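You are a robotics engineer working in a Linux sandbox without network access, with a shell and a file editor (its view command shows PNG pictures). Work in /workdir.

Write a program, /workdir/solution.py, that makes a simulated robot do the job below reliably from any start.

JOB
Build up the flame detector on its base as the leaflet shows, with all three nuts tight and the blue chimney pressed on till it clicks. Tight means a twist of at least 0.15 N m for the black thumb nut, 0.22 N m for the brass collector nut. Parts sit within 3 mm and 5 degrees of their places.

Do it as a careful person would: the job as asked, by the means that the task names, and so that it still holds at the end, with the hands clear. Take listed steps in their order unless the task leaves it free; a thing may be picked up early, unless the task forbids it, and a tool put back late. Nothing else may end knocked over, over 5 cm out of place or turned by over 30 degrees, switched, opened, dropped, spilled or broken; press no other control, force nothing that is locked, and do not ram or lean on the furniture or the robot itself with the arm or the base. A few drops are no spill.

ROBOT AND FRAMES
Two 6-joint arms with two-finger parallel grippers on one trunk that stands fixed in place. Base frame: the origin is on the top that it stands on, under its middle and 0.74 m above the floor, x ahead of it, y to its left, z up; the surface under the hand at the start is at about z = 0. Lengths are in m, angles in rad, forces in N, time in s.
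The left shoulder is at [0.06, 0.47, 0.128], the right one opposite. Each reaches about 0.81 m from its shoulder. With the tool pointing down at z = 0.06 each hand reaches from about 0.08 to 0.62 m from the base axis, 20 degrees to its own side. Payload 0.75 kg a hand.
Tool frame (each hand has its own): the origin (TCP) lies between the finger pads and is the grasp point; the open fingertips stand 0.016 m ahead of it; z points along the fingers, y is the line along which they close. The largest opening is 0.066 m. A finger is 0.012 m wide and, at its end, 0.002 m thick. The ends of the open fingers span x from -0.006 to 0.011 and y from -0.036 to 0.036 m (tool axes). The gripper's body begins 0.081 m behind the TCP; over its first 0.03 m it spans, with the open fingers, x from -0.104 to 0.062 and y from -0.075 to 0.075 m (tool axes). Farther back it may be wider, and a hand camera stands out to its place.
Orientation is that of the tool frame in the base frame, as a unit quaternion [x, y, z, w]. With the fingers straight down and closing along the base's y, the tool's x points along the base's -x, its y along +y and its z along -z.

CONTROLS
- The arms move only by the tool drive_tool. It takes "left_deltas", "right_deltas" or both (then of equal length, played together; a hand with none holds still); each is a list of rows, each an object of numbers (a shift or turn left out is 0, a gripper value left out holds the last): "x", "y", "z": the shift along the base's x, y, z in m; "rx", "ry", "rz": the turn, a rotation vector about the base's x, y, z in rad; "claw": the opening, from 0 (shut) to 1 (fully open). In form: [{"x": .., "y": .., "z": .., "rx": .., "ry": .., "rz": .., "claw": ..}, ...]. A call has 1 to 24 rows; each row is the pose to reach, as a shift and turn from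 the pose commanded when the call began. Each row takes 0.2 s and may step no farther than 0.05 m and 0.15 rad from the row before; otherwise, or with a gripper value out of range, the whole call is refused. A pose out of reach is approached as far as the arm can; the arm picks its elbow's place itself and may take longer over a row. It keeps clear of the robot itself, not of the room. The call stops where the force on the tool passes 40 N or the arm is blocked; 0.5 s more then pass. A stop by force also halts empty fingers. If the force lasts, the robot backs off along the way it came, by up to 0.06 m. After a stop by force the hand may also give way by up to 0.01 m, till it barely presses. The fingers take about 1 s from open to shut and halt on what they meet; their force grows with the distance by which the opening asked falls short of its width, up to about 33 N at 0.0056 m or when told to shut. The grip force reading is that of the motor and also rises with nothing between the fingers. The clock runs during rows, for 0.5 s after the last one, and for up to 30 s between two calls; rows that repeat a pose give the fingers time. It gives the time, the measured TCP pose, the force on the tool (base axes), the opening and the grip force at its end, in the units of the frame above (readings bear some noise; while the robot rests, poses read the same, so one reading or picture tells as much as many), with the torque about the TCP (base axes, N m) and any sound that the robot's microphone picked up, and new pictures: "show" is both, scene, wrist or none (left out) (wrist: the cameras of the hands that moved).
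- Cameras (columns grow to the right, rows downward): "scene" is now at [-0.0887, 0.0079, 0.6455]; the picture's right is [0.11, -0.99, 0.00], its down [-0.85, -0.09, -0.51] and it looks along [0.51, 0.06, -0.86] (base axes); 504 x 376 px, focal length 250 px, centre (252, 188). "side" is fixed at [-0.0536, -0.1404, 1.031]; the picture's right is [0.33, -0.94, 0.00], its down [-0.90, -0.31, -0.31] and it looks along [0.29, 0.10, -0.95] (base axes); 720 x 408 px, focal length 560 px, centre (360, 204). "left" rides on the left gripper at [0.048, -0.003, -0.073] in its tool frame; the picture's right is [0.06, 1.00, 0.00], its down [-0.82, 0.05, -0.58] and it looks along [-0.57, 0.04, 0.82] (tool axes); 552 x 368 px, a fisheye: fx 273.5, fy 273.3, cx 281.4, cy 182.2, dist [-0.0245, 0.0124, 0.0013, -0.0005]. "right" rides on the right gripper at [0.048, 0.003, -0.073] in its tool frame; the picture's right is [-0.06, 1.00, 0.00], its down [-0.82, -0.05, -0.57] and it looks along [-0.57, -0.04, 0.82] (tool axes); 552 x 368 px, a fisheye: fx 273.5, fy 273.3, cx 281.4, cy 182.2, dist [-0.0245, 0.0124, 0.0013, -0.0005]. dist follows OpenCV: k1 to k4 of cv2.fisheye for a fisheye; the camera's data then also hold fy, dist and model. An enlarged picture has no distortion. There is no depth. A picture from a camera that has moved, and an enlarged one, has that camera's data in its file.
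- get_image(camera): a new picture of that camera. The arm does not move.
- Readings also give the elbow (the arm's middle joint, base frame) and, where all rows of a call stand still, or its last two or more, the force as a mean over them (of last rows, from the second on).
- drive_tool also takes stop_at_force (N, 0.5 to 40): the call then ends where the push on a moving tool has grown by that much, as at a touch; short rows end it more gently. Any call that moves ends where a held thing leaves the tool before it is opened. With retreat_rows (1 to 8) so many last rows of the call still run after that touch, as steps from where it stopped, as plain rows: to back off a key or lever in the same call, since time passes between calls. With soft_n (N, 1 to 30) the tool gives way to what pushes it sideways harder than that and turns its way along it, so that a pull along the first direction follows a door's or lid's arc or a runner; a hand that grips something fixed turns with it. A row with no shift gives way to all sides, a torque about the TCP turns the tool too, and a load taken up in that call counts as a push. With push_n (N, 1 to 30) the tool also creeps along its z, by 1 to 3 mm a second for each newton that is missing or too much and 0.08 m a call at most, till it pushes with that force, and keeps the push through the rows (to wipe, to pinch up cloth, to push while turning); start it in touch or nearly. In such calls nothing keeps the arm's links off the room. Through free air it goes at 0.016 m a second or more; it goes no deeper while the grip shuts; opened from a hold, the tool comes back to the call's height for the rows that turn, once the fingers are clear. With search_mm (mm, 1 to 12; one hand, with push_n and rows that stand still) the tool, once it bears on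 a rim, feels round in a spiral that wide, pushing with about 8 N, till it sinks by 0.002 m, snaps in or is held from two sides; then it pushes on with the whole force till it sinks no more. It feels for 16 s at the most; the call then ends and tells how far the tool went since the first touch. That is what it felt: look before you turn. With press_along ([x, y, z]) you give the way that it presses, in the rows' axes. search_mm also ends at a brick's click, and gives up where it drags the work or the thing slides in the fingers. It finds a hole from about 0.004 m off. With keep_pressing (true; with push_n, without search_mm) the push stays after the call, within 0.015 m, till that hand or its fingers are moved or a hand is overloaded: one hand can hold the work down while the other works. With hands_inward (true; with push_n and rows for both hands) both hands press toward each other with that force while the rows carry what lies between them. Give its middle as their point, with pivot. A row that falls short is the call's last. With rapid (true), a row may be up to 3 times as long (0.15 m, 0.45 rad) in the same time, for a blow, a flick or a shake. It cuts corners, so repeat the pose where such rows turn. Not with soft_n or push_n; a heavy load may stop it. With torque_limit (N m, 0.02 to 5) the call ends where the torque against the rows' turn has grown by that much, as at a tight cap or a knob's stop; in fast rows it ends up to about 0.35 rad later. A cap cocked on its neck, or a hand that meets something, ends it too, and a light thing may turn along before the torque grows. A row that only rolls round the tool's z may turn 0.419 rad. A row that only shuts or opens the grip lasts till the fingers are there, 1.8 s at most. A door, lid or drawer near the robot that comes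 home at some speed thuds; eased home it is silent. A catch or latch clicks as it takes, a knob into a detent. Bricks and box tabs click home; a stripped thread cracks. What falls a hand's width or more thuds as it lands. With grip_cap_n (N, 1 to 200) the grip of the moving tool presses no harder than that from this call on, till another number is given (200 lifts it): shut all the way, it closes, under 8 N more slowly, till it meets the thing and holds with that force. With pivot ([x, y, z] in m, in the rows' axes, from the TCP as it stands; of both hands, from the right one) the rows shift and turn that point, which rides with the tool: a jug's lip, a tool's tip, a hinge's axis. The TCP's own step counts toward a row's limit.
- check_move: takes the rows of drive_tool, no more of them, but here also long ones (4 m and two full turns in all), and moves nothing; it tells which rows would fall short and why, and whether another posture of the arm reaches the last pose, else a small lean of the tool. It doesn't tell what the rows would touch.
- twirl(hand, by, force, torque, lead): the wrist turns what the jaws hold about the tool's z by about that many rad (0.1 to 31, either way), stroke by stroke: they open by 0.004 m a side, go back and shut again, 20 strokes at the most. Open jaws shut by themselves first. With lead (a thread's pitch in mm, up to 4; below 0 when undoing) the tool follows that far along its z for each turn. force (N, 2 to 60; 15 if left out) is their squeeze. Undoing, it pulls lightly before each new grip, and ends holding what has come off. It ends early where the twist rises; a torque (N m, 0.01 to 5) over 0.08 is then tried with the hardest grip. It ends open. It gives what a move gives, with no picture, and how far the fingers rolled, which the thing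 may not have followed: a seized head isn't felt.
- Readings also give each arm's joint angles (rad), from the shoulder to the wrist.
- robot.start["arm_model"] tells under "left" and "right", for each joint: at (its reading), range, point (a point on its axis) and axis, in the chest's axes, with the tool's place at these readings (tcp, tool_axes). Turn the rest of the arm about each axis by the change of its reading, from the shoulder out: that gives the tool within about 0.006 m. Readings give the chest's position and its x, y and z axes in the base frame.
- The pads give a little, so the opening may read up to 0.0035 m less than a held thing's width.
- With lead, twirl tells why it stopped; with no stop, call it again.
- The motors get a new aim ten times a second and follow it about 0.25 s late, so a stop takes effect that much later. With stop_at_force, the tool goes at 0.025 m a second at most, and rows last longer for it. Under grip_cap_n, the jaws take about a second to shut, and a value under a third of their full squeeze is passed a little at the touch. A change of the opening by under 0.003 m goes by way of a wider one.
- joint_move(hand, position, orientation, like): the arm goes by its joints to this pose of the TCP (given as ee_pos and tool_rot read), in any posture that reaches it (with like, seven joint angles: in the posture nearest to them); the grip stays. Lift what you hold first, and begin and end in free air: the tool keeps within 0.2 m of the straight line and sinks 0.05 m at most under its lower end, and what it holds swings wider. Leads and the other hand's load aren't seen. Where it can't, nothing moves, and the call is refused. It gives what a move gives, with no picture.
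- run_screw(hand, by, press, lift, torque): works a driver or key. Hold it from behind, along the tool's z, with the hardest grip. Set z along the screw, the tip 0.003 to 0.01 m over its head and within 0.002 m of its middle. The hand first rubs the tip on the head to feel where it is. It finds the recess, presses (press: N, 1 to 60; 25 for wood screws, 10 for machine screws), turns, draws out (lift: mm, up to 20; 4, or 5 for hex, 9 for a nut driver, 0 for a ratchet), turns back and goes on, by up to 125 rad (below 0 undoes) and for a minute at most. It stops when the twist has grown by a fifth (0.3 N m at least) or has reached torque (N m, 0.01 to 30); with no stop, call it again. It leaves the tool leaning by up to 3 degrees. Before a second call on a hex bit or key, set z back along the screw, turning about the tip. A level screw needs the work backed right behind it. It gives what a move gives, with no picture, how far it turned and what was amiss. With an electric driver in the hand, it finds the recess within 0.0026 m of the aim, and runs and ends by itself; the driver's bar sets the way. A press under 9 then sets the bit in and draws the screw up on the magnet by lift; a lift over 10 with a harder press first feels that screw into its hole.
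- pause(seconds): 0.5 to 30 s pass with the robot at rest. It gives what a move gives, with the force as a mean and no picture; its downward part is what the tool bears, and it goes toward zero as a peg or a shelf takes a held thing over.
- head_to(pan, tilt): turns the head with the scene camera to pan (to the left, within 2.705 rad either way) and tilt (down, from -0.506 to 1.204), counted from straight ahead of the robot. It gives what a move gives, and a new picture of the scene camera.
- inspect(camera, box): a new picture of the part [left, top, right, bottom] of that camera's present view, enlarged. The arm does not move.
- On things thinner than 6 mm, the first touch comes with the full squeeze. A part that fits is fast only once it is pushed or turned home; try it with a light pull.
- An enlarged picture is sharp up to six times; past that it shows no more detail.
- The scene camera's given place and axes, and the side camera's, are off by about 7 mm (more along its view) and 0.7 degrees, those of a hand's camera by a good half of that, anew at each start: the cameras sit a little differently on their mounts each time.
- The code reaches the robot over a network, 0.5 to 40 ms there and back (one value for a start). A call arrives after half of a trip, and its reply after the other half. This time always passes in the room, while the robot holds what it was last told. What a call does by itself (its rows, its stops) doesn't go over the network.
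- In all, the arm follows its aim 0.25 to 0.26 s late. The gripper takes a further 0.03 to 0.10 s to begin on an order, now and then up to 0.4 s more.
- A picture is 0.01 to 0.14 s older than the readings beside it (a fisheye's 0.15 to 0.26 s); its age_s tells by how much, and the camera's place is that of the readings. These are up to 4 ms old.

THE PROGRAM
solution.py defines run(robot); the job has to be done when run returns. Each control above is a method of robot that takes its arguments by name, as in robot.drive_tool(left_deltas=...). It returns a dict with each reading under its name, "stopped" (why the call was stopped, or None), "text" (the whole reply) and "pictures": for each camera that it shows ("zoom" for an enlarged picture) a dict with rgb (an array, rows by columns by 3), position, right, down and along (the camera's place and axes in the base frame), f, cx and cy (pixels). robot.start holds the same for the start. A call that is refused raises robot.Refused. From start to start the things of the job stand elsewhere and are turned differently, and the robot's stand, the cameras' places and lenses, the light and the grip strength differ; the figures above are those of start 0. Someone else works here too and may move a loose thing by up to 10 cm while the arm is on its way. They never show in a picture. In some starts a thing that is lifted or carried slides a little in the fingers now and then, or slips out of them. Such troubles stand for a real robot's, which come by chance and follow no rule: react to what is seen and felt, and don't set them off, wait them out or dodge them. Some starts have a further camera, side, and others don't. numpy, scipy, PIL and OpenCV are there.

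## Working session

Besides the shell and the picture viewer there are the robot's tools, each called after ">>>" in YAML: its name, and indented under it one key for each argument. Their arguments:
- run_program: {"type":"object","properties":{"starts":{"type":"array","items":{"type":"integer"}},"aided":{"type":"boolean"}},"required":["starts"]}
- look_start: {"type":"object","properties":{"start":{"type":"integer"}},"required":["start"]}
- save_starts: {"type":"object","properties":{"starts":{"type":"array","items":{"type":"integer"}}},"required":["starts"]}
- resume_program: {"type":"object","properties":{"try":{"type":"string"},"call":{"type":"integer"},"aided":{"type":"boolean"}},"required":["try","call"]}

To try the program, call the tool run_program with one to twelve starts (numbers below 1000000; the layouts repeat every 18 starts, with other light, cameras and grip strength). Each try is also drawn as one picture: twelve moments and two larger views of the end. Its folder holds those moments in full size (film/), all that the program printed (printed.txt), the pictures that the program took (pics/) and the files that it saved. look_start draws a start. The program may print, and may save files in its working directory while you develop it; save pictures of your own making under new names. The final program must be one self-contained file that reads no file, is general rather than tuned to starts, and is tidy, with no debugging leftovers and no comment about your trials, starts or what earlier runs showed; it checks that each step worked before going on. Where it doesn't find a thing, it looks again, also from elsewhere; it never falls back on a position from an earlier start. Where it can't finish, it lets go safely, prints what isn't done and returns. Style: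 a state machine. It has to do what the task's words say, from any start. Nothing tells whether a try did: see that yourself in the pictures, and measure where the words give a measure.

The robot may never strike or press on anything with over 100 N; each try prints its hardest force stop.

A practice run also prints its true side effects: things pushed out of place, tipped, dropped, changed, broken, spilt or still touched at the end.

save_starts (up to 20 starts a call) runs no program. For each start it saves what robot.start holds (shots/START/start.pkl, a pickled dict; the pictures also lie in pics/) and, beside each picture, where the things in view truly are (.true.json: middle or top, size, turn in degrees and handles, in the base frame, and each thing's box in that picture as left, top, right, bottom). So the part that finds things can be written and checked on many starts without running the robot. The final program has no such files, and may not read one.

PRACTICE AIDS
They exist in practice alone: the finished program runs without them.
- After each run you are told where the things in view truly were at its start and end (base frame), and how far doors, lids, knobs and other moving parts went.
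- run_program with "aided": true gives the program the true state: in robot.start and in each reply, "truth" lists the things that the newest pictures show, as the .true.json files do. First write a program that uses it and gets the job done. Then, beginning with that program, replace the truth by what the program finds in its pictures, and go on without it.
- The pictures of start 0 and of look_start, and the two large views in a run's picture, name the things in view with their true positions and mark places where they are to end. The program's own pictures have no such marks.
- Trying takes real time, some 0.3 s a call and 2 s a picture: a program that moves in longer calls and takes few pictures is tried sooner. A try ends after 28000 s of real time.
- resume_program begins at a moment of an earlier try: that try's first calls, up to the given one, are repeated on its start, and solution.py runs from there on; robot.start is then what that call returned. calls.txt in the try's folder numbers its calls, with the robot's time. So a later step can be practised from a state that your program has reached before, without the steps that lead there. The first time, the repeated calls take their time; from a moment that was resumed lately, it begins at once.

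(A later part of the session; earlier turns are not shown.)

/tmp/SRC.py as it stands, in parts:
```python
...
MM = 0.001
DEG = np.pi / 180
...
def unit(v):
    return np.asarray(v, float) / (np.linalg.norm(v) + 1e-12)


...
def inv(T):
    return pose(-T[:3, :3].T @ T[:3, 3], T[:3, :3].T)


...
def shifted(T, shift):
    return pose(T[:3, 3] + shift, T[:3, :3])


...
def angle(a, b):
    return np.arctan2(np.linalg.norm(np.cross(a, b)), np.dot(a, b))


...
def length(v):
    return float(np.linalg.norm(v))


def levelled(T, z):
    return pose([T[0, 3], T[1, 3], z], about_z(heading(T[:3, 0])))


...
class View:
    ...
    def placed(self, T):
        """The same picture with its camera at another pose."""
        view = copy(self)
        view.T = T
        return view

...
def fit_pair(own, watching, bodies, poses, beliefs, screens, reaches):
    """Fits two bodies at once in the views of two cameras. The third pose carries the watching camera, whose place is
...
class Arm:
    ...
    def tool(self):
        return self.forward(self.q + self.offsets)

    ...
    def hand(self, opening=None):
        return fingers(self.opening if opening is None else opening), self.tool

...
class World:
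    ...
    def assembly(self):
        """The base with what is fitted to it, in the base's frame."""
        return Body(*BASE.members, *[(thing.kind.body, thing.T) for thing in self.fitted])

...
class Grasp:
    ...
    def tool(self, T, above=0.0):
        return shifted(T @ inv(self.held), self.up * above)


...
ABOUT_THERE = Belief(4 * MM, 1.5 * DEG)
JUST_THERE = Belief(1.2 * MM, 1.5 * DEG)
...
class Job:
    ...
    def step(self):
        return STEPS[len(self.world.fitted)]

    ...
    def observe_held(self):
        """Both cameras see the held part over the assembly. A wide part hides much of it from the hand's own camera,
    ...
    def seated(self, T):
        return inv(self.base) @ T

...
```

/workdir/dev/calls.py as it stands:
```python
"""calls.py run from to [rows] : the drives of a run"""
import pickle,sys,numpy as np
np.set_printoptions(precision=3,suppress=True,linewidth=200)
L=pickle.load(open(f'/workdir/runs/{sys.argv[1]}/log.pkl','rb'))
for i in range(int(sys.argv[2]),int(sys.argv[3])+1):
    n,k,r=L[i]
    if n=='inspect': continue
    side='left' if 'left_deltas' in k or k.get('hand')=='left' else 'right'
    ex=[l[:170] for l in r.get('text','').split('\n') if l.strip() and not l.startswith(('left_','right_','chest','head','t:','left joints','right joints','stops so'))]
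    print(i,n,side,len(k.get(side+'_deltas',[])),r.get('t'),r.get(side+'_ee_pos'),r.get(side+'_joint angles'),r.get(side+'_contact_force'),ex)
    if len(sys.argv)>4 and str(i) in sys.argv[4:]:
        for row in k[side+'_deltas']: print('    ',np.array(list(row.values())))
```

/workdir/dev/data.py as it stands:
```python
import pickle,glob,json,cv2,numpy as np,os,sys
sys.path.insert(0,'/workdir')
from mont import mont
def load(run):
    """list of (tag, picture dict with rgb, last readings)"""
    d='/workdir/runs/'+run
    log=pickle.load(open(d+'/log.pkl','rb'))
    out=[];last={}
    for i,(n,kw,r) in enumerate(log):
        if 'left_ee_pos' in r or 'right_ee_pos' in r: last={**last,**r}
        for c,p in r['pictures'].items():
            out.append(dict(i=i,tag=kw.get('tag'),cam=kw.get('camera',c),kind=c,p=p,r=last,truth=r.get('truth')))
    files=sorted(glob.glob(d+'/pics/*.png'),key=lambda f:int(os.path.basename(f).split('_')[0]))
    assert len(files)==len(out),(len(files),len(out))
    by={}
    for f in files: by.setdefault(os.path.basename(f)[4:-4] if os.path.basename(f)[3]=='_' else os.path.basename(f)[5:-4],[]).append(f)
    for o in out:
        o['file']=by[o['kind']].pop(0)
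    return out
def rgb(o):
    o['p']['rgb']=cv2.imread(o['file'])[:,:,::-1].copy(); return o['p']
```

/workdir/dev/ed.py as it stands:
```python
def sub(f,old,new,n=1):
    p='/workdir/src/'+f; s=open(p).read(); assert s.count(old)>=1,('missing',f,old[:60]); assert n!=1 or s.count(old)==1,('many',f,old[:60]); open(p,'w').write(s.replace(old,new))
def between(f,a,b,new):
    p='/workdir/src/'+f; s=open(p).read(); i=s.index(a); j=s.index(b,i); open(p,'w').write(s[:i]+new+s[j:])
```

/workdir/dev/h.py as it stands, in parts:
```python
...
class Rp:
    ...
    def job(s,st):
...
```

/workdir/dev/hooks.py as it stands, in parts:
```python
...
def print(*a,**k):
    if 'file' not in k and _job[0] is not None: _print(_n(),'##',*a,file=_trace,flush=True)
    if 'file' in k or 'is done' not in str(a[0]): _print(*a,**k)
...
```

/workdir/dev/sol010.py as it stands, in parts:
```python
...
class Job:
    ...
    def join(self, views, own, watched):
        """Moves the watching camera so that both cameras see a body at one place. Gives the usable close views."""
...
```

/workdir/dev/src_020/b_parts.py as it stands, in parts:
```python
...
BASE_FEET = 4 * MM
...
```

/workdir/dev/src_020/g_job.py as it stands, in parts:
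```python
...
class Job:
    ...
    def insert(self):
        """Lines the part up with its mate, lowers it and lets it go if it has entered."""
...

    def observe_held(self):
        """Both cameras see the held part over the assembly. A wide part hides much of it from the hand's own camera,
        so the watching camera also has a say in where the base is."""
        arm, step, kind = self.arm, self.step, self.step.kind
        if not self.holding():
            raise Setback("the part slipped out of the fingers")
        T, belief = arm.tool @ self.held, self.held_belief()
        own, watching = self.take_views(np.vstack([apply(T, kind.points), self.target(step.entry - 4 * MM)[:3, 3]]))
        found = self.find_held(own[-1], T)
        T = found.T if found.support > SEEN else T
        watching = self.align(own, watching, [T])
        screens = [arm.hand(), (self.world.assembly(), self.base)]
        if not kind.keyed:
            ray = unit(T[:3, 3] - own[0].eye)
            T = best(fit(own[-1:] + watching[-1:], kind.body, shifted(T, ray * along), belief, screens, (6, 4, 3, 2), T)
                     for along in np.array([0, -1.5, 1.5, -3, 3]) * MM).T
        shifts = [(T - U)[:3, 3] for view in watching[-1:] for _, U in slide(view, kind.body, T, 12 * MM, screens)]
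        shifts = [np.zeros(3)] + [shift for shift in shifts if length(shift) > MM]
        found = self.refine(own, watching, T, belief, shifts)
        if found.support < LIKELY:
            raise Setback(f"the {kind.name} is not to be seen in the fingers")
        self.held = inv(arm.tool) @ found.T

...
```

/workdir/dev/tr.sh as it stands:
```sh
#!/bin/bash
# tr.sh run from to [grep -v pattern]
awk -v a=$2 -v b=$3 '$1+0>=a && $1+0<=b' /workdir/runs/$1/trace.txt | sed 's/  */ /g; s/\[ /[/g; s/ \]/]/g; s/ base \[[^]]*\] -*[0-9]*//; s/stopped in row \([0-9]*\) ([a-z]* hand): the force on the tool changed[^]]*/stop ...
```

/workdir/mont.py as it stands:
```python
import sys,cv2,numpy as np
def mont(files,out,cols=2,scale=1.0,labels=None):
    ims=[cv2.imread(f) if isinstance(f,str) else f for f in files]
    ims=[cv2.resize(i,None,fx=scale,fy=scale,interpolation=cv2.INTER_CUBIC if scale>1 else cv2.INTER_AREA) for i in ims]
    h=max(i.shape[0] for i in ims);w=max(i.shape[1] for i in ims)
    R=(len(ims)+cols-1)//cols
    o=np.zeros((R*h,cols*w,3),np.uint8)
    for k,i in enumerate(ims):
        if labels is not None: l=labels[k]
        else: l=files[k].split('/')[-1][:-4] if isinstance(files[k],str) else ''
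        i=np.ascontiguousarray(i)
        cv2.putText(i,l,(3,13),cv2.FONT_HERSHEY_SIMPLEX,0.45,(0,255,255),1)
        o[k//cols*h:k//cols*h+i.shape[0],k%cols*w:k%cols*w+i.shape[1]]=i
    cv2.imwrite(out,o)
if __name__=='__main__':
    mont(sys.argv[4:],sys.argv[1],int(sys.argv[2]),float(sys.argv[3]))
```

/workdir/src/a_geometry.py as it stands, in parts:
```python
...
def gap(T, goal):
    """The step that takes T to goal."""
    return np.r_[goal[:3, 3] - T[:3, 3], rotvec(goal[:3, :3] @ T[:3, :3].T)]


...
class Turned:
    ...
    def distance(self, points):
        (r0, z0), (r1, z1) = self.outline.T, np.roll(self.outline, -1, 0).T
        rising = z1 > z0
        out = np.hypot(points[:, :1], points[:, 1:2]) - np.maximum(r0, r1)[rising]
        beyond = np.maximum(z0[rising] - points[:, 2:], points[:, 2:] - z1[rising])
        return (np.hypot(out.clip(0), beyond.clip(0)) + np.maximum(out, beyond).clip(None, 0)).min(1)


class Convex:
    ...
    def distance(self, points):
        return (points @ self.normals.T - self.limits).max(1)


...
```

```bash
cd /workdir && W=170 dev/tr.sh 020_start109 128 260 'plan|roll' | head -70; python3 - <<'E'
import pickle,numpy as np
for run in ('020_start109','020_start103','020_start105'):
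    S=pickle.load(open(f'/workdir/runs/{run}/states.pkl','rb')); p=None
    for s in S:
        b=s['wbase'][:2,3]*1e3
        if p is None or np.linalg.norm(b-p)>3: print(run,s['i'],s['what'],len(s['fitted']),b.round(1),round(np.degrees(np.arctan2(s['wbase'][1,0],s['wbase'][0,0])),1)); p=b
E
```

```text
130 exam black thumb nut True 0.68 mid [182.9 -330.5 13.2] tilt 1 moved [7.4 -0.6 -3.8]
130 == PICK 3 right t 252.8
133 exam black thumb nut True 0.59 mid [182 -330.2 13.8] tilt 0 moved [-0.9 0.2 0.7]
134 settle calls 1 miss [0 -0.2 0.2] [0.1 0.4 0.3]
135 push [0 0 -12.4] went [-0.5 0.8 -12] F [0.5 0.1 2.9] w 36.5 
137 rise 25 went [-0.6 -1.9 24.1] w 20.8
137 == CARRY 3 right t 266.4
138 in hand 0.62 held [0 -0.1 11.2] axis [-0.2 -0.2] change [-0.4 0 -1.2] [-0.2 0 0] w 20.8
138 == HOVER 3 right t 266.4
143 obs [0.45, 0.61, (0.47, 0.53)] p [9 -45.9 73.5] tilt 0.6 yaw 105.2 change [-0.1 0 0.1] [0 -0.1 0] 
143 == INSERT 3 right t 271.3
144 settle calls 1 miss [0 -0.3 -0.5] [-0.1 -0.1 0.2]
148 obs [0.43, 0.64, (0.45, 0.58)] p [9 -47.1 62.2] tilt 0.8 yaw 105.1 change [0.1 0 0] [0 0.2 0] 
149 settle calls 1 miss [0.1 0.4 -0.8] [-0.1 0.2 -0.2]
150 push [0 0.1 -7.8] went [0.2 0.5 -4] F [-0.3 -0.9 -1.5] w 20.7 ['stop6] 
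151 push [0 0.1 -3.8] went [0 0.1 0] F [-1.1 -2.6 3.2] w 20.7 
155 obs [0.44, 0.62, (0.45, 0.6)] p [8.5 -47.5 56] tilt 1.2 yaw 105.2 change [-0.1 -0.1 0.1] [0.4 1.3 0] 
156 rise 15 went [-0.5 -0.6 12.8] w 20.7
156 == HOVER 3 right t 292.6
161 obs [0.45, 0.58, (0.47, 0.45)] p [11 -43.4 88.9] tilt 2.1 yaw 105.3 change [-0.2 0.1 0.1] [-0.1 -0.6 0] 
161 == INSERT 3 right t 294.9
162 settle calls 1 miss [0.6 0.1 0.4] [0 0.4 -0.3]
166 obs [0.46, 0.62, (0.48, 0.6)] p [7.3 -50 56.1] tilt 1.6 yaw 105.6 change [0.3 0 -0.3] [0 0.7 0] 
167 settle calls 1 miss [0 -0.2 0.5] [0 -0.2 0]
168 push [-0.1 -0.1 -6.5] went [-0.1 -0.3 -3.6] F [0.4 -2.8 6.1] w 20.6 
172 obs [0.45, 0.63, (0.45, 0.62)] p [9.1 -45.8 58.4] tilt 1.4 yaw 105.5 change [-0.5 0 0] [0 -0.7 0] 
173 rise 13 went [-3.6 -1.6 6.6] w 20.7
173 == HOVER 3 right t 315.1
178 obs [0.46, 0.58, (0.49, 0.45)] p [16.2 -42.4 87.8] tilt 4.0 yaw 107.1 change [0.9 -0.1 0.5] [0.7 -2.3 0] 
178 == INSERT 3 right t 317.4
179 settle calls 1 miss [0.6 0.1 -0.4] [0.1 0 0.1]
183 obs [0.45, 0.58, (0.47, 0.57)] p [8 -46.2 61.7] tilt 1.6 yaw 106.7 change [-0.1 0 0.1] [0.1 -0.3 0] 
186 ## Step 4: the right hand has come down on something.
186 == RECOVER 3 right t 334.0
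187 rise 12 went [-1.7 -3 7.5] w 20.4
187 == SURVEY 3 right t 335.4
197 parts nut [359 -97 21] 2? chim [174 -267 24] 1? insu [362 -220 6] 0? insu [288 -426 6] 1? nut [228 -156 7] 3? tube [168 5 32] 1? nut [161 150 11] 67?
197 == CARRY 3 right t 347.3
198 in hand 0.61 held [-0.5 -0.1 12.3] axis [0 1.1] change [-0.9 0 0.5] [0.2 1.7 0] w 20.4
198 == HOVER 3 right t 347.3
205 obs [0.41, 0.6, (0.5, 0.52)] p [12 -42.2 74.1] tilt 1.1 yaw 105.9 change [-0.2 0 0.2] [0 -0.3 0] 
205 == INSERT 3 right t 367.3
206 settle calls 1 miss [0.7 0.3 0.3] [0 0 -0.2]
210 obs [0.42, 0.64, (0.48, 0.55)] p [7.3 -48.2 59.6] tilt 0.3 yaw 106.2 change [0.1 0 -0.1] [0 0.2 0] 
213 settle calls 3 miss [-0.5 -0.4 -0.2] [0 0.1 0]
214 push [0 0 -7.2] went [-0.6 -0.8 -5.2] F [-1.6 -1.6 1.5] w 20.4 ['stop8] 
218 obs [0.42, 0.65, (0.48, 0.57)] p [8.4 -47.3 56.9] tilt 1.0 yaw 106.1 change [-0.1 0 0.1] [-0.1 -0.5 0] 
219 rise 15 went [-0.8 -1.3 16.1] w 20.4
219 == HOVER 3 right t 395.1
219 == SET_DOWN 3 right t 395.1
221 push [0 0 -32.8] went [-1.5 -0.4 -30.4] F [1.1 0.3 2] w 20.4 ['stop23] 
223 rise 27 went [0.5 -0.4 29.2] w 29.6
224 == CHOOSE 3 right t 412.0
226 exam black thumb nut True 0.67 mid [372 -157.4 5.1] tilt 1 moved [1 -0.3 -0.4]
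226 == PICK 3 right t 415.3
230 exam black thumb nut True 0.58 mid [371.2 -156.9 5.2] tilt 0 moved [-0.8 0.5 0.1]
231 settle calls 1 miss [0 -0.1 0.1] [0.2 0 0]
232 push [0 0 -12.6] went [-0.7 -0.1 -12.2] F [0.4 0.9 2.8] w 36.8 
234 rise 25 went [-1.6 -2.1 21.8] w 20.4
234 == CARRY 3 right t 432.9
235 in hand 0.61 held [0.1 -0.1 11.8] axis [0.3 0.5] change [-0.3 -0.2 -0.6] [0.5 -0.2 0] w 20.4
235 == HOVER 3 right t 432.9
241 obs [0.44, 0.63, (0.48, 0.52)] p [12.9 -44.4 86.4] tilt 2.5 yaw -59.5 change [-0.4 0.1 0.3] [-0.3 -0.8 0] 
241 == INSERT 3 right t 438.7
242 settle calls 1 miss [0.1 -0.2 -0.4] [0.1 0 -0.1]
246 obs [0.42, 0.6, (0.47, 0.53)] p [8 -47.8 60.1] tilt 0.8 yaw -59.3 change [0.3 0 -0.3] [0.2 0.5 0] 
251 settle calls 5 miss [0.2 0.4 1.1] [0 -0.1 0]
252 push [-0.1 0 -5.9] went [-0.3 0.2 -4.4] F [-0.6 -0.7 1.2] w 20.6 ['stop6] 
256 obs [0.42, 0.59, (0.49, 0.56)] p [8.2 -48.3 54.1] tilt 0.5 yaw -58.8 change [-0.1 -0.1 0] [0.6 -0.3 0] 
258 rise 27 went [-0.5 -2.2 28.1] w 29.5Traceback (most recent call last):
  File "<stdin>", line 5, in <module>
TypeError: 'NoneType' object is not subscriptable
```

```bash
cd /workdir && python3 mont.py /tmp/m.png 1 0.85 runs/020_start109/0148_obs.jpg runs/020_start109/0155_obs.jpg runs/020_start109/0172_obs.jpg; python3 - <<'E'
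import pickle,numpy as np
for run in ('020_start109','020_start103','020_start105'):
    S=pickle.load(open(f'/workdir/runs/{run}/states.pkl','rb')); p=None
    for s in S:
        if s['wbase'] is None: continue
        b=s['wbase'][:2,3]*1e3
        if p is None or np.linalg.norm(b-p)>4: print(run,s['i'],s['what'],s['side'],len(s['fitted']),b.round(1),round(np.degrees(np.arctan2(s['wbase'][1,0],s['wbase'][0,0])),1)); p=b
E
W=330 dev/tr.sh 020_start106 146 158; python3 dev/calls.py 020_start106 150 152
```

```text
020_start109 10 calibrate left 0 [248.5 -35.8] 0.3
020_start109 31 choose right 0 [247.6 -39.9] -0.6
020_start109 205 insert right 3 [244.6 -48.8] -4.0
020_start109 344 insert right 4 [240.6 -49.3] -5.6
020_start103 12 calibrate left 0 [254.   51.4] -0.5
020_start103 33 choose right 0 [252.9  64.3] -0.1
020_start103 606 observe_tube left 8 [253.5  68.6] -0.0
020_start105 12 calibrate left 0 [245.7 -40.4] 0.3
020_start105 33 choose right 0 [252.5 -39. ] -0.7
020_start105 463 screw right 8 [250.1 -42.5] -1.8
147 obs [0.46, 0.61, (0.49, 0.57)] p [7.9 -48.6 61.8] tilt 1.3 yaw 164.8 change [-0.2 0 0.2] [0 -0.4 0] 
150 settle calls 3 miss [-0.4 0.2 -1] [-0.2 0.1 0]
151 push [0 -0.1 -8] went [-0.4 0.2 -5.1] F [2 2.5 0.4] w 20.1 ['stopped in row 6 (right hand): the force on the tool passed its limit at 40 N (the reading'] 
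155 obs [0.46, 0.63, (0.49, 0.56)] p [7.5 -48.6 55.4] tilt 0.7 yaw 164.6 change [0.8 0 -0.2] [0 0.4 0] 
157 rise 29 went [-0.1 1.4 31.3] w 29.2
158 == CHECK 3 right t 279.5
150 drive_tool right 9 269.1 [0.2648, 0.0111, 0.0822] [1.169, 0.67, 0.0, 1.049, 0.0, 1.457, -0.173] [-0.3, 1.4, 1.6] []
151 drive_tool right 8 270.8 [0.2644, 0.0113, 0.0771] [1.169, 0.675, 0.0, 1.058, -0.002, 1.445, -0.169] [2.0, 2.5, 0.4] ['stopped in row 6 (right hand): the force on the tool passed its limit at 40 N (the readings are from after the stop); the commanded pose is now the measured one']
```

View /tmp/m.png

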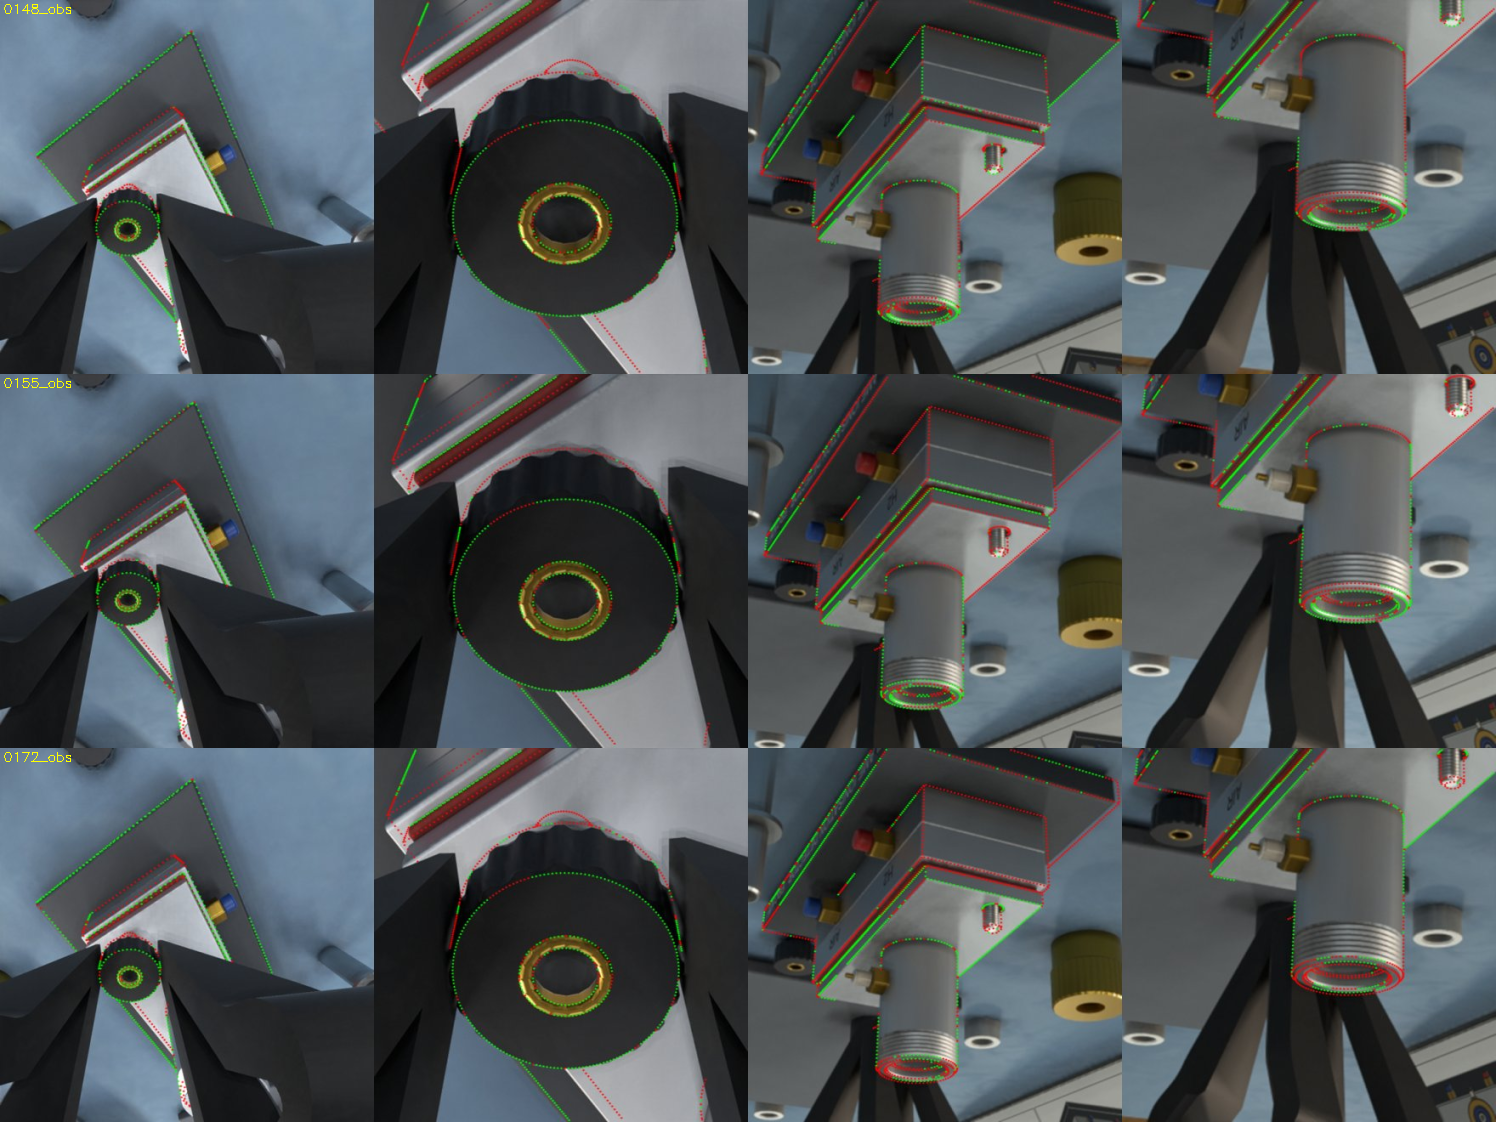

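```bash
cd /workdir && for s in 100 101 102 103 104 105 106 107 108 109; do echo -n "$s inserts:"; grep -o '== INSERT [0-9]' runs/020_start$s/trace.txt | sort | uniq -c | awk '$1>1{printf " step%s x%s",$4,$1}'; echo; done
cat > dev/t_nut.py <<'E'
"""t_nut.py variant runs: the base as found during the thumb nuts' insertion"""
exec(open('/workdir/dev/h.py').read())
import os
cv2.setNumThreads(1)
if sys.argv[1]!='-': exec(open(sys.argv[1]).read())
last={}
_al=Job.align
def al(s,*a): r=_al(s,*a); last['mine']=s.base; return r
Job.align=al
for run in sys.argv[2:]:
    run,*sel=run.split(':'); R=Rp(run)
    for st in R.states:
        if st['what']!='observe_held' or len(st['fitted']) not in (3,4) or sel and not int(sel[0])<=st['i']<=int(sel[1]): continue
        j=R.job(st); known=j.world.base; j.observe_held(); S=j.seated(j.arm.tool@j.held)
        print(run[9:],R.end,'known',known[:3,3]/MM,'mine',last['mine'][:3,3]/MM,'base',j.base[:3,3]/MM,'tilt %.1f'%(angle(j.base[:3,2],Z)/DEG),'p',S[:3,3]/MM,flush=True)
E
echo "JUST_THERE=ABOUT_THERE" > /tmp/old.py
export OMP_NUM_THREADS=1 OPENBLAS_NUM_THREADS=1; A="020_start109:0:185 020_start106:0:160"; (timeout 200 python3 dev/t_nut.py /tmp/old.py $A > /tmp/wa.txt & timeout 200 python3 dev/t_nut.py - $A > /tmp/wb.txt; wait); cat /tmp/wa.txt; echo; cat /tmp/wb.txt
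```

```text
100 inserts:
101 inserts:
102 inserts: step4 x2
103 inserts: step9 x2
104 inserts:
105 inserts:
106 inserts: step9 x3
107 inserts:
108 inserts:
109 inserts: step3 x5
109 143 known [245.6 -39.9   4. ] mine [248.5 -39.1   1.1] base [248.5 -39.    1.6] tilt 1.0 p [ 10.1 -45.4  76.2]
109 148 known [249.1 -39.2   4. ] mine [248.4 -39.3   1.8] base [248.4 -39.2   2.2] tilt 1.0 p [  9.  -47.1  62.2]
109 155 known [248.4 -39.2   4. ] mine [248.2 -39.4   1.9] base [248.3 -39.4   2.4] tilt 1.2 p [  8.5 -47.5  56. ]
109 161 known [248.3 -39.4   4. ] mine [247.8 -39.2   1.1] base [247.9 -39.2   1.7] tilt 1.4 p [ 11.  -43.4  88.8]
109 166 known [247.9 -39.2   4. ] mine [248.1 -39.2   2.7] base [247.9 -39.9   3. ] tilt 1.6 p [  7.3 -50.   56.1]
109 172 known [247.9 -39.9   4. ] mine [248.2 -39.9   1.8] base [248.3 -39.9   2.3] tilt 0.9 p [  9.  -45.5  57.6]
109 178 known [248.1 -39.8   4. ] mine [245.6 -41.6   0.7] base [245.7 -41.6   1.3] tilt 0.8 p [ 16.2 -42.4  87.8]
109 183 known [245.7 -41.6   4. ] mine [245.7 -41.8   0.5] base [245.7 -41.7   0.6] tilt 2.5 p [  8.  -46.2  61.6]
106 142 known [252.8  61.6   4. ] mine [254.8  61.6   4.2] base [255.   61.6   4.8] tilt 0.3 p [ 10.9 -45.7  78.5]
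106 147 known [255.   61.6   4. ] mine [254.8  61.9   4.1] base [254.6  61.9   3.7] tilt 0.8 p [  7.9 -48.7  61.8]
106 155 known [254.6  61.9   4. ] mine [254.7  62.3   3.8] base [254.4  62.2   4.6] tilt 0.8 p [  7.6 -48.5  55.1]

109 143 known [245.6 -39.9   4. ] mine [248.5 -39.1   1.1] base [249.1 -39.2   4.1] tilt 0.5 p [  9.  -45.9  73.5]
109 148 known [249.1 -39.2   4. ] mine [248.4 -39.3   1.8] base [248.4 -39.2   2.2] tilt 1.0 p [  9.  -47.1  62.2]
109 155 known [248.4 -39.2   4. ] mine [248.2 -39.4   1.9] base [248.3 -39.4   2.4] tilt 1.2 p [  8.5 -47.5  56. ]
109 161 known [248.3 -39.4   4. ] mine [247.8 -39.2   1.1] base [247.9 -39.2   1.6] tilt 1.3 p [ 11.  -43.4  88.9]
109 166 known [247.9 -39.2   4. ] mine [248.1 -39.2   2.7] base [247.9 -39.9   3. ] tilt 1.6 p [  7.3 -50.   56.1]
109 172 known [247.9 -39.9   4. ] mine [248.2 -39.9   1.8] base [248.1 -39.8   1.3] tilt 0.6 p [  9.1 -45.8  58.4]
109 178 known [248.1 -39.8   4. ] mine [245.6 -41.6   0.7] base [245.7 -41.6   1.2] tilt 0.8 p [ 16.2 -42.4  87.8]
109 183 known [245.7 -41.6   4. ] mine [245.7 -41.8   0.5] base [245.7 -41.7   0.6] tilt 2.5 p [  8.  -46.2  61.7]
106 142 known [252.8  61.6   4. ] mine [254.8  61.6   4.2] base [255.   61.6   4.8] tilt 0.3 p [ 10.9 -45.7  78.5]
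106 147 known [255.   61.6   4. ] mine [254.8  61.9   4.1] base [254.6  61.9   3.7] tilt 0.8 p [  7.9 -48.6  61.8]
106 155 known [254.6  61.9   4. ] mine [254.7  62.3   3.8] base [254.5  62.2   4.3] tilt 0.7 p [  7.5 -48.6  55.4]
```

```bash
cd /workdir && cat > /tmp/v2.py <<'E'
def refine(self, own, watching, T, belief, shifts=(np.zeros(3),)):
    bodies, fits = (self.world.assembly(), self.step.kind.body), []
    ray=unit(self.base[:3,3]-own[0].eye)
    starts=[('mine',self.base),('known',self.world.base),('near',shifted(self.base,-2.5*MM*ray)),('far',shifted(self.base,2.5*MM*ray))]+[('shift',shifted(self.base,s)) for s in shifts[1:]]
    for name,base in starts:
        moved = [view.placed(base @ inv(self.base) @ view.T) for view in watching]
        found = fit_pair(own, moved, bodies, [base, T, base], [JUST_THERE, belief, ABOUT_THERE],
                         [self.arm.hand()], (10, 6, 4, 3, 2, 2))
        fits.append((found[2].support + 0.02 * (name in('mine','known')), found,name))
    REC.append([(n,f[2].support,(inv(f[0].T)@f[1].T)[:3,3]/MM,f[0].T[2,3]/MM) for s,f,n in fits])
    base, part, _ = max(fits, key=lambda pair: pair[0])[1]
    self.base, self.world.base = base.T, levelled(base.T, BASE_FEET)
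    return part
Job.refine=refine
E
cat > dev/t_starts.py <<'E'
exec(open('/workdir/dev/h.py').read())
cv2.setNumThreads(1); REC=[]; exec(open('/tmp/v2.py').read()); OUT=[]
for run in sys.argv[2:]:
    R=Rp(run); n=0
    for st in R.states:
        if st['what']=='insert': n=0
        if st['what']=='observe_held': n+=1
        if st['what']=='hover': n=-5
        if not(st['what']=='observe_held' and n==2 and len(st['fitted']) in(3,4,8)): continue
        j=R.job(st); REC.clear()
        try: j.observe_held()
        except Setback as e: print(run,e); continue
        OUT.append((run,R.end,len(st['fitted']),REC[-1]))
        print(run[9:],R.end,len(st['fitted']),' | '.join('%s %.3f z %.1f a %.1f b %.1f'%(n[0],s,p[2],length(p[:2]-j.step.seat[:2,3]/MM),b) for n,s,p,b in REC[-1]),flush=True)
pickle.dump(OUT,open(sys.argv[1],'wb'))
E
export OMP_NUM_THREADS=1 OPENBLAS_NUM_THREADS=1; (timeout 400 python3 dev/t_starts.py /tmp/sa.pkl 020_start10{9,6,2,0,1} > /tmp/wa.txt & timeout 400 python3 dev/t_starts.py /tmp/sb.pkl 020_start10{3,4,5,7,8} > /tmp/wb.txt; wait); cat /tmp/wa.txt /tmp/wb.txt; grep -n "Step(" src/b_parts.py; grep -n "THUMB_NUT =" -A6 src/b_parts.py;  grep -n "^BASE =" -A8 src/b_parts.py; grep -n "^HOUSING =" -A8 src/b_parts.py
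```

```text
109 155 3 m 0.475 z 56.0 a 0.7 b 2.4 | k 0.479 z 53.1 a 1.1 b 3.4 | n 0.466 z 56.7 a 1.6 b 2.5 | f 0.472 z 56.8 a 0.7 b 1.6
109 172 3 m 0.480 z 58.4 a 2.5 b 1.3 | k 0.482 z 56.8 a 1.7 b 2.5 | n 0.451 z 58.0 a 3.7 b 2.8 | f 0.475 z 58.5 a 1.6 b 1.4
109 218 3 m 0.498 z 56.9 a 0.8 b 1.4 | k 0.497 z 54.3 a 0.4 b 2.9 | n 0.482 z 55.0 a 1.2 b 3.9 | f 0.485 z 56.7 a 0.5 b 1.5 | s 0.440 z 62.5 a 7.4 b -4.3
109 256 3 m 0.500 z 54.1 a 0.4 b 3.2 | k 0.500 z 54.0 a 0.4 b 3.2 | n 0.490 z 54.1 a 0.2 b 3.9 | f 0.493 z 54.6 a 0.5 b 2.7 | s 0.436 z 64.7 a 8.3 b -6.9
109 355 4 m 0.475 z 54.2 a 0.8 b 4.3 | k 0.476 z 54.1 a 0.8 b 4.4 | n 0.476 z 54.1 a 1.1 b 4.3 | f 0.419 z 56.1 a 0.2 b 2.5 | s 0.451 z 54.1 a 1.2 b 4.5
109 618 8 m 0.486 z 91.5 a 0.9 b 2.9 | k 0.496 z 90.3 a 0.0 b 4.1 | n 0.464 z 89.8 a 1.0 b 4.6 | f 0.472 z 92.1 a 0.7 b 2.4 | s 0.471 z 90.8 a 0.9 b 3.6
106 155 3 m 0.505 z 55.4 a 0.8 b 4.3 | k 0.497 z 55.7 a 0.5 b 4.1 | n 0.508 z 54.8 a 0.5 b 5.0 | f 0.506 z 56.0 a 0.9 b 3.6 | s 0.433 z 63.8 a 10.2 b -3.7
106 255 4 m 0.536 z 54.8 a 0.1 b 4.3 | k 0.538 z 54.8 a 0.0 b 4.3 | n 0.479 z 54.4 a 0.9 b 5.0 | f 0.433 z 57.2 a 0.7 b 2.0
106 474 8 m 0.539 z 90.9 a 1.2 b 4.1 | k 0.514 z 90.9 a 1.2 b 4.2 | n 0.552 z 89.9 a 0.8 b 5.2 | f 0.515 z 91.8 a 0.9 b 3.3 | s 0.523 z 90.0 a 0.5 b 5.0
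102 168 3 m 0.529 z 54.0 a 0.4 b 3.5 | k 0.531 z 53.8 a 0.4 b 3.8 | n 0.505 z 54.3 a 0.5 b 4.2 | f 0.517 z 56.2 a 1.7 b 2.2 | s 0.531 z 53.8 a 0.4 b 3.8
102 272 4 m 0.573 z 55.4 a 3.3 b 5.2 | k 0.571 z 55.6 a 3.3 b 5.1 | n 0.573 z 55.4 a 3.3 b 5.2 | f 0.567 z 56.0 a 2.9 b 4.4
102 293 4 m 0.582 z 53.4 a 0.1 b 5.0 | k 0.559 z 54.4 a 0.5 b 5.0 | n 0.581 z 53.3 a 0.1 b 5.1 | f 0.570 z 53.9 a 0.5 b 4.3 | s 0.488 z 62.4 a 8.4 b -5.1
102 527 8 m 0.579 z 90.1 a 0.5 b 4.7 | k 0.580 z 90.1 a 0.5 b 4.7 | n 0.580 z 90.0 a 0.5 b 4.7 | f 0.514 z 92.4 a 0.4 b 2.4 | s 0.573 z 90.0 a 0.4 b 4.7
100 159 3 m 0.551 z 54.7 a 0.5 b 3.5 | k 0.551 z 54.7 a 0.5 b 3.5 | n 0.551 z 55.4 a 0.1 b 3.4 | f 0.543 z 54.8 a 0.7 b 3.4
100 253 4 m 0.565 z 53.8 a 0.7 b 5.5 | k 0.565 z 53.9 a 0.7 b 5.5 | n 0.520 z 53.0 a 0.3 b 6.4 | f 0.521 z 55.9 a 0.5 b 4.0
100 520 8 m 0.585 z 92.3 a 0.8 b 4.8 | k 0.587 z 92.3 a 0.7 b 4.8 | n 0.586 z 92.2 a 0.7 b 4.9 | f 0.562 z 93.6 a 0.4 b 3.5 | s 0.587 z 92.2 a 0.7 b 4.8
101 170 3 m 0.539 z 55.0 a 0.7 b 3.3 | k 0.541 z 54.8 a 0.8 b 3.3 | n 0.541 z 53.9 a 0.1 b 4.2 | f 0.541 z 54.8 a 0.8 b 3.3 | s 0.468 z 64.1 a 8.4 b -5.2
101 270 4 m 0.564 z 53.7 a 0.2 b 4.9 | k 0.564 z 53.7 a 0.2 b 4.9 | n 0.497 z 53.2 a 1.0 b 5.6 | f 0.461 z 55.7 a 0.5 b 2.8
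101 506 8 m 0.586 z 90.0 a 0.7 b 4.9 | k 0.553 z 90.9 a 1.1 b 4.0 | n 0.586 z 89.9 a 0.6 b 5.0 | f 0.553 z 92.3 a 0.6 b 2.6 | s 0.589 z 90.0 a 0.6 b 4.9
103 161 3 m 0.561 z 53.6 a 0.7 b 4.2 | k 0.561 z 53.6 a 0.7 b 4.2 | n 0.526 z 52.8 a 0.7 b 4.9 | f 0.561 z 53.6 a 0.7 b 4.1
103 278 4 m 0.561 z 54.1 a 0.2 b 5.5 | k 0.561 z 54.1 a 0.2 b 5.5 | n 0.561 z 54.1 a 0.2 b 5.6 | f 0.549 z 54.5 a 0.4 b 5.3
103 490 8 m 0.575 z 90.5 a 0.8 b 4.6 | k 0.568 z 90.0 a 0.5 b 5.0 | n 0.565 z 90.0 a 0.5 b 5.0 | f 0.569 z 90.9 a 1.1 b 4.1
104 161 3 m 0.539 z 53.8 a 0.2 b 4.0 | k 0.539 z 53.8 a 0.2 b 4.0 | n 0.539 z 53.8 a 0.2 b 4.1 | f 0.487 z 56.0 a 0.2 b 2.7
104 257 4 m 0.543 z 55.5 a 0.2 b 2.5 | k 0.556 z 54.4 a 0.8 b 3.0 | n 0.543 z 55.4 a 0.2 b 2.5 | f 0.557 z 54.6 a 0.9 b 2.7
104 483 8 m 0.546 z 90.6 a 0.7 b 4.2 | k 0.546 z 90.6 a 0.7 b 4.2 | n 0.547 z 90.6 a 0.7 b 4.2 | f 0.546 z 90.7 a 0.7 b 4.2
105 153 3 m 0.537 z 55.0 a 1.1 b 3.3 | k 0.534 z 55.1 a 0.9 b 3.2 | n 0.537 z 54.8 a 0.3 b 3.1 | f 0.527 z 56.1 a 1.1 b 1.8 | s 0.482 z 61.9 a 5.5 b -3.6
105 254 4 m 0.545 z 54.0 a 0.3 b 5.5 | k 0.542 z 54.1 a 0.4 b 5.3 | n 0.477 z 52.5 a 0.2 b 6.1 | f 0.467 z 55.4 a 0.3 b 4.8
105 456 8 m 0.604 z 90.2 a 0.2 b 1.8 | k 0.595 z 90.0 a 0.4 b 2.0 | n 0.594 z 90.0 a 0.4 b 2.0 | f 0.523 z 91.4 a 1.1 b 0.6
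107 154 3 m 0.486 z 53.7 a 0.4 b 5.2 | k 0.496 z 53.4 a 0.5 b 5.4 | n 0.487 z 53.7 a 0.4 b 5.3 | f 0.462 z 55.4 a 0.6 b 4.1
107 247 4 m 0.584 z 54.8 a 0.5 b 3.5 | k 0.584 z 54.8 a 0.5 b 3.6 | n 0.562 z 55.9 a 0.2 b 3.5 | f 0.584 z 55.0 a 0.5 b 3.4
107 489 8 m 0.590 z 91.0 a 0.4 b 3.9 | k 0.591 z 91.0 a 0.4 b 3.9 | n 0.581 z 90.5 a 0.3 b 4.4 | f 0.578 z 91.8 a 0.6 b 3.1 | s 0.580 z 90.1 a 0.2 b 4.8
108 157 3 m 0.541 z 53.6 a 0.6 b 4.1 | k 0.541 z 53.6 a 0.6 b 4.2 | n 0.552 z 53.5 a 0.7 b 3.7 | f 0.538 z 53.9 a 0.8 b 3.8
108 280 4 m 0.565 z 53.8 a 0.4 b 4.5 | k 0.563 z 53.8 a 0.5 b 4.5 | n 0.520 z 53.1 a 1.2 b 5.6 | f 0.470 z 55.7 a 0.4 b 3.2
108 515 8 m 0.611 z 91.1 a 0.6 b 4.1 | k 0.611 z 91.1 a 0.6 b 4.1 | n 0.611 z 91.1 a 0.6 b 4.2 | f 0.565 z 92.0 a 0.4 b 3.3 | s 0.567 z 90.3 a 0.5 b 4.9
137:STEPS = [Step(JET, 28, 29, 48),
138:         Step(GASKET, 40, 49, 56, clear=68),
139:         Step(HOUSING, 42, 42, 56, clear=68),
140:         Step(THUMB_NUT, 47.5, 54, 56, place=STUDS[0], twist=0.15),
141:         Step(THUMB_NUT, 47.5, 54, 56, place=STUDS[1], twist=0.15),
142:         Step(INSULATOR, 90, 91, 94, mate=2),
143:         Step(TUBE, 64.5, 65, 102, mate=5),
144:         Step(INSULATOR, 104, 105, 129.5, mate=6),
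145:         Step(BRASS_NUT, 86, 90, 99.5, clear=129.5, mate=2, twist=0.22, clamps=True),
146:         Step(CHIMNEY, 120, 121, 129.5, mate=6, clicks=True)]
102:THUMB_NUT = Kind("black thumb nut", BLACK, Body(
103-    Turned([(3, 0), (7, 0), (7, 4, 0), (10.9, 4), (10.9, 13.5, 0), (10.43, 14), (4.3, 14), (3.05, 14)])),
104-    width=21.6, grip_at=9.5, depths=(4,), aside=0)
105-INSULATOR = Kind("white insulator", WHITE, Body(
106-    Turned([(7.1, 0), (10.4, 0), (10.8, 0.4), (10.8, 11.6), (10.4, 12), (7.1, 12), (6.3, 11.2), (6.3, 0.8)])),
107-    width=21.6, grip_at=8.5, depths=(3,), two_ended=True)
108-TUBE = Kind("collector tube", STEEL, Body(
11:BASE = Body(Prism(rectangle(-45, 45, -80, 80), 0, 10), Prism(rectangle(-25, 25, -60, 60), 10, 40),
12-            Turned([(3.3, 40, 0), (8, 40), (8, 47.6), (7.6, 48), (4.3, 48), (3.3, 47)]),
13-            *[(STUD, at(x, y)) for x, y in STUDS], (GAS_FITTING, at(0, 28)), (GAS_FITTING, at(0, -28)))
14-BASE_FEET = 4 * MM
15-
16-BOARD = Prism(rectangle(-80, 80, -110, 110), 0, 10)
17-HOUSING_BOARD = Body(BOARD, (cylinder(8, 10, 25), at(0, -75)), Screen(Prism(rectangle(-54, -18, -12, 88), 10, 18)))
18-COLLECTOR_BOARD = Body(BOARD, (cylinder(11, 10, 32), at(42, 69)))
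19-BOARD_RIM = Body(*[Prism(rectangle(*span), 0, 10) for span in (
97:HOUSING = Kind("detector housing", STEEL, Body(
98-    Prism(rectangle(-23, 23, -58, 58), 0, 5, STUD_HOLES),
99-    Turned([(9.5, 5, 0), (15, 5), (15, 51), (14, 52), (11.8, 52), (11.2, 51.2), (11.2, 48), (9.5, 48)]),
100-    Screen(Prism(rectangle(-32, -12, -5, 5), 17, 30))),
101-    width=30, grip_at=42, depths=(8, 5), keyed=True)
102-THUMB_NUT = Kind("black thumb nut", BLACK, Body(
103-    Turned([(3, 0), (7, 0), (7, 4, 0), (10.9, 4), (10.9, 13.5, 0), (10.43, 14), (4.3, 14), (3.05, 14)])),
104-    width=21.6, grip_at=9.5, depths=(4,), aside=0)
105-INSULATOR = Kind("white insulator", WHITE, Body(
```

```bash
cd /workdir && cat > /tmp/e4.py <<'E'
import sys; sys.path.insert(0,'/workdir/dev')
from ed import *
J='g_job.py'; A='d_arm.py'
between(J,'    def refine(self','    def observe_held(self','''    def refine(self, own, watching, T, belief, shifts=()):
        """Fits the assembly and the step's part in all views at once. The base is tried as it has just been found, as
        it stood before, and shifted in these ways; of like fits, the nearest to where it stood is taken."""
        bodies, known, fits = (self.world.assembly(), self.step.kind.body), self.world.base, []
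        starts = [self.base] + [shifted(self.base, shift) for shift in shifts if length(shift) > MM]
        for base in starts + [known] * int(0 < length(gap(known, self.base)[:3]) < 6 * MM):
            moved = [view.placed(base @ inv(self.base) @ view.T) for view in watching]
            fits.append(fit_pair(own, moved, bodies, [base, T, base], [JUST_THERE, belief, ABOUT_THERE],
                                 [self.arm.hand()], (10, 6, 4, 3, 2, 2)))
        base, part, _ = max(fits, key=lambda found: found[2].support - 4 * length(gap(known, found[0].T)[:3]))
        self.base, self.world.base = base.T, levelled(base.T, BASE_FEET)
        return part

''')
sub(J,'''        shifts = [np.zeros(3)] + [shift for shift in shifts if length(shift) > MM]
''','')
sub(J,"found[2].support - 4 * length(gap(known, found[0].T)[:3]))","found[2].support - min(0.03, 4 * distance(known, found[0].T)))")
sub(J,"int(0 < length(gap(known, self.base)[:3]) < 6 * MM)","int(0 < distance(known, self.base) < 6 * MM)")
E
python3 /tmp/e4.py; sed -n 28,125p src/a_geometry.py; grep -n "length(gap(" src/*.py | wc -l; grep -n "distance" src/*.py | cut -c1-140
```

```text
# ---------------------------------------------------------------------------
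# Poses (4 x 4 matrices)
# ---------------------------------------------------------------------------

def unit(v):
    return np.asarray(v, float) / (np.linalg.norm(v) + 1e-12)


def rot(vector):
    return Rotation.from_rotvec(np.array(vector, float)).as_matrix()


def rotvec(R):
    return Rotation.from_matrix(R).as_rotvec()


def pose(p=(0, 0, 0), R=np.eye(3)):
    T = np.eye(4)
    T[:3, :3], T[:3, 3] = R, p
    return T


def inv(T):
    return pose(-T[:3, :3].T @ T[:3, 3], T[:3, :3].T)


def apply(T, points):
    return np.asarray(points, float) @ T[:3, :3].T + T[:3, 3]


def shifted(T, shift):
    return pose(T[:3, 3] + shift, T[:3, :3])


def nudged(T, step):
    """T shifted by step[:3] and turned about its own origin by step[3:]."""
    return pose(T[:3, 3] + step[:3], rot(step[3:]) @ T[:3, :3])


def gap(T, goal):
    """The step that takes T to goal."""
    return np.r_[goal[:3, 3] - T[:3, 3], rotvec(goal[:3, :3] @ T[:3, :3].T)]


def angle(a, b):
    return np.arctan2(np.linalg.norm(np.cross(a, b)), np.dot(a, b))


def swing(a, b):
    """The shortest rotation that turns direction a into direction b."""
    axis = np.cross(unit(a), unit(b))
    if np.linalg.norm(axis) < 1e-6:
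        axis = np.cross(a, [0.6, 0.8, 0.01])
    return rot(unit(axis) * angle(a, b))


def wrap(a):
    return (a + np.pi) % (2 * np.pi) - np.pi


def heading(v):
    return np.arctan2(v[1], v[0])


def level(direction):
    return np.array([np.cos(direction), np.sin(direction), 0.0])


def about_z(a):
    return np.array([[np.cos(a), -np.sin(a), 0], [np.sin(a), np.cos(a), 0], [0, 0, 1]])


def about_y(a):
    return np.array([[np.cos(a), 0, np.sin(a)], [0, 1, 0], [-np.sin(a), 0, np.cos(a)]])


def all_round(count):
    return np.arange(count) * 2 * np.pi / count


def grid(*axes):
    return np.stack(np.meshgrid(*axes), -1).reshape(-1, len(axes)).astype(float)


def length(v):
    return float(np.linalg.norm(v))


def levelled(T, z):
    return pose([T[0, 3], T[1, 3], z], about_z(heading(T[:3, 0])))


# ---------------------------------------------------------------------------
# Solids: each gives the edges that an eye would see, what it hides and how far points are from it
# ---------------------------------------------------------------------------

def segment(a, b, spacing):
    count = max(1, int(np.linalg.norm(b - a) / spacing))
10
src/a_geometry.py:187:    def distance(self, points):
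src/a_geometry.py:203:    def distance(self, points):
src/a_geometry.py:290:    def distance(self, points):
src/a_geometry.py:291:        return np.min([solid.distance(apply(inv(T), points)) for solid, T in self.members], axis=0)
src/a_geometry.py:298:        self.hides, self.distance, self.corners = solid.hides, solid.distance, solid.corners
src/e_plan.py:19:    def distance(self, points):
src/e_plan.py:53:                inside |= body.distance(apply(inv(T), column)) < 0
src/e_plan.py:76:        least = min(ROOMY, (np.minimum(points[:, 2], self.backdrop.distance(points)) - margins).min())
src/e_plan.py:85:                least = min(least, (body.distance(apply(inv(T), points[near])) - margins[near]).min())
src/e_plan.py:270:            if kind.body.distance(apply(inv(held), hand_points(round(kind.width + 3 * MM, 3)))).min() < 0.4 * MM:
src/e_plan.py:321:    def viewpoint(self, arms, point, distance, turn=0.0, least_lean=0.0):
src/e_plan.py:329:                        T = pose(point - R @ [-0.01, 0, distance + back], R)
src/f_scene.py:206:            sunk = world.assembly().distance(apply(inv(world.base), thing.points)).min() < -6 * MM
src/g_job.py:102:            for turn, lean, distance in ((0, 0.4, 0.11), (0.9, 0.1, 0.08), (0, 0, 0.08), (-0.9, 0.1, 0.08)):
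src/g_job.py:103:                self.go_and_look([arm], apply(self.world.base, 0.04 * Z), distance, turn, lean, 45 * MM)
src/g_job.py:127:        distance = 0.04 + min(self.thing.kind.radius, 0.035)
src/g_job.py:129:            self.go_and_look([grasp.arm] if grasp else self.arms, self.thing.middle, distance, turn)
src/g_job.py:387:    def go_and_look(self, arms, point, distance, turn, lean=0.0, opening=FULL_OPENING, watched=False):
src/g_job.py:388:        found = self.planner.viewpoint(arms, point, distance, turn, lean)[1]
src/g_job.py:453:        at_assembly = BASE.distance(apply(inv(self.world.base), points * [1, 1, 0] + 0.01 * Z)).min() < 0
src/g_job.py:639:        for base in starts + [known] * int(0 < distance(known, self.base) < 6 * MM):
src/g_job.py:643:        base, part, _ = max(fits, key=lambda found: found[2].support - min(0.03, 4 * distance(known, found[0].T)))
```

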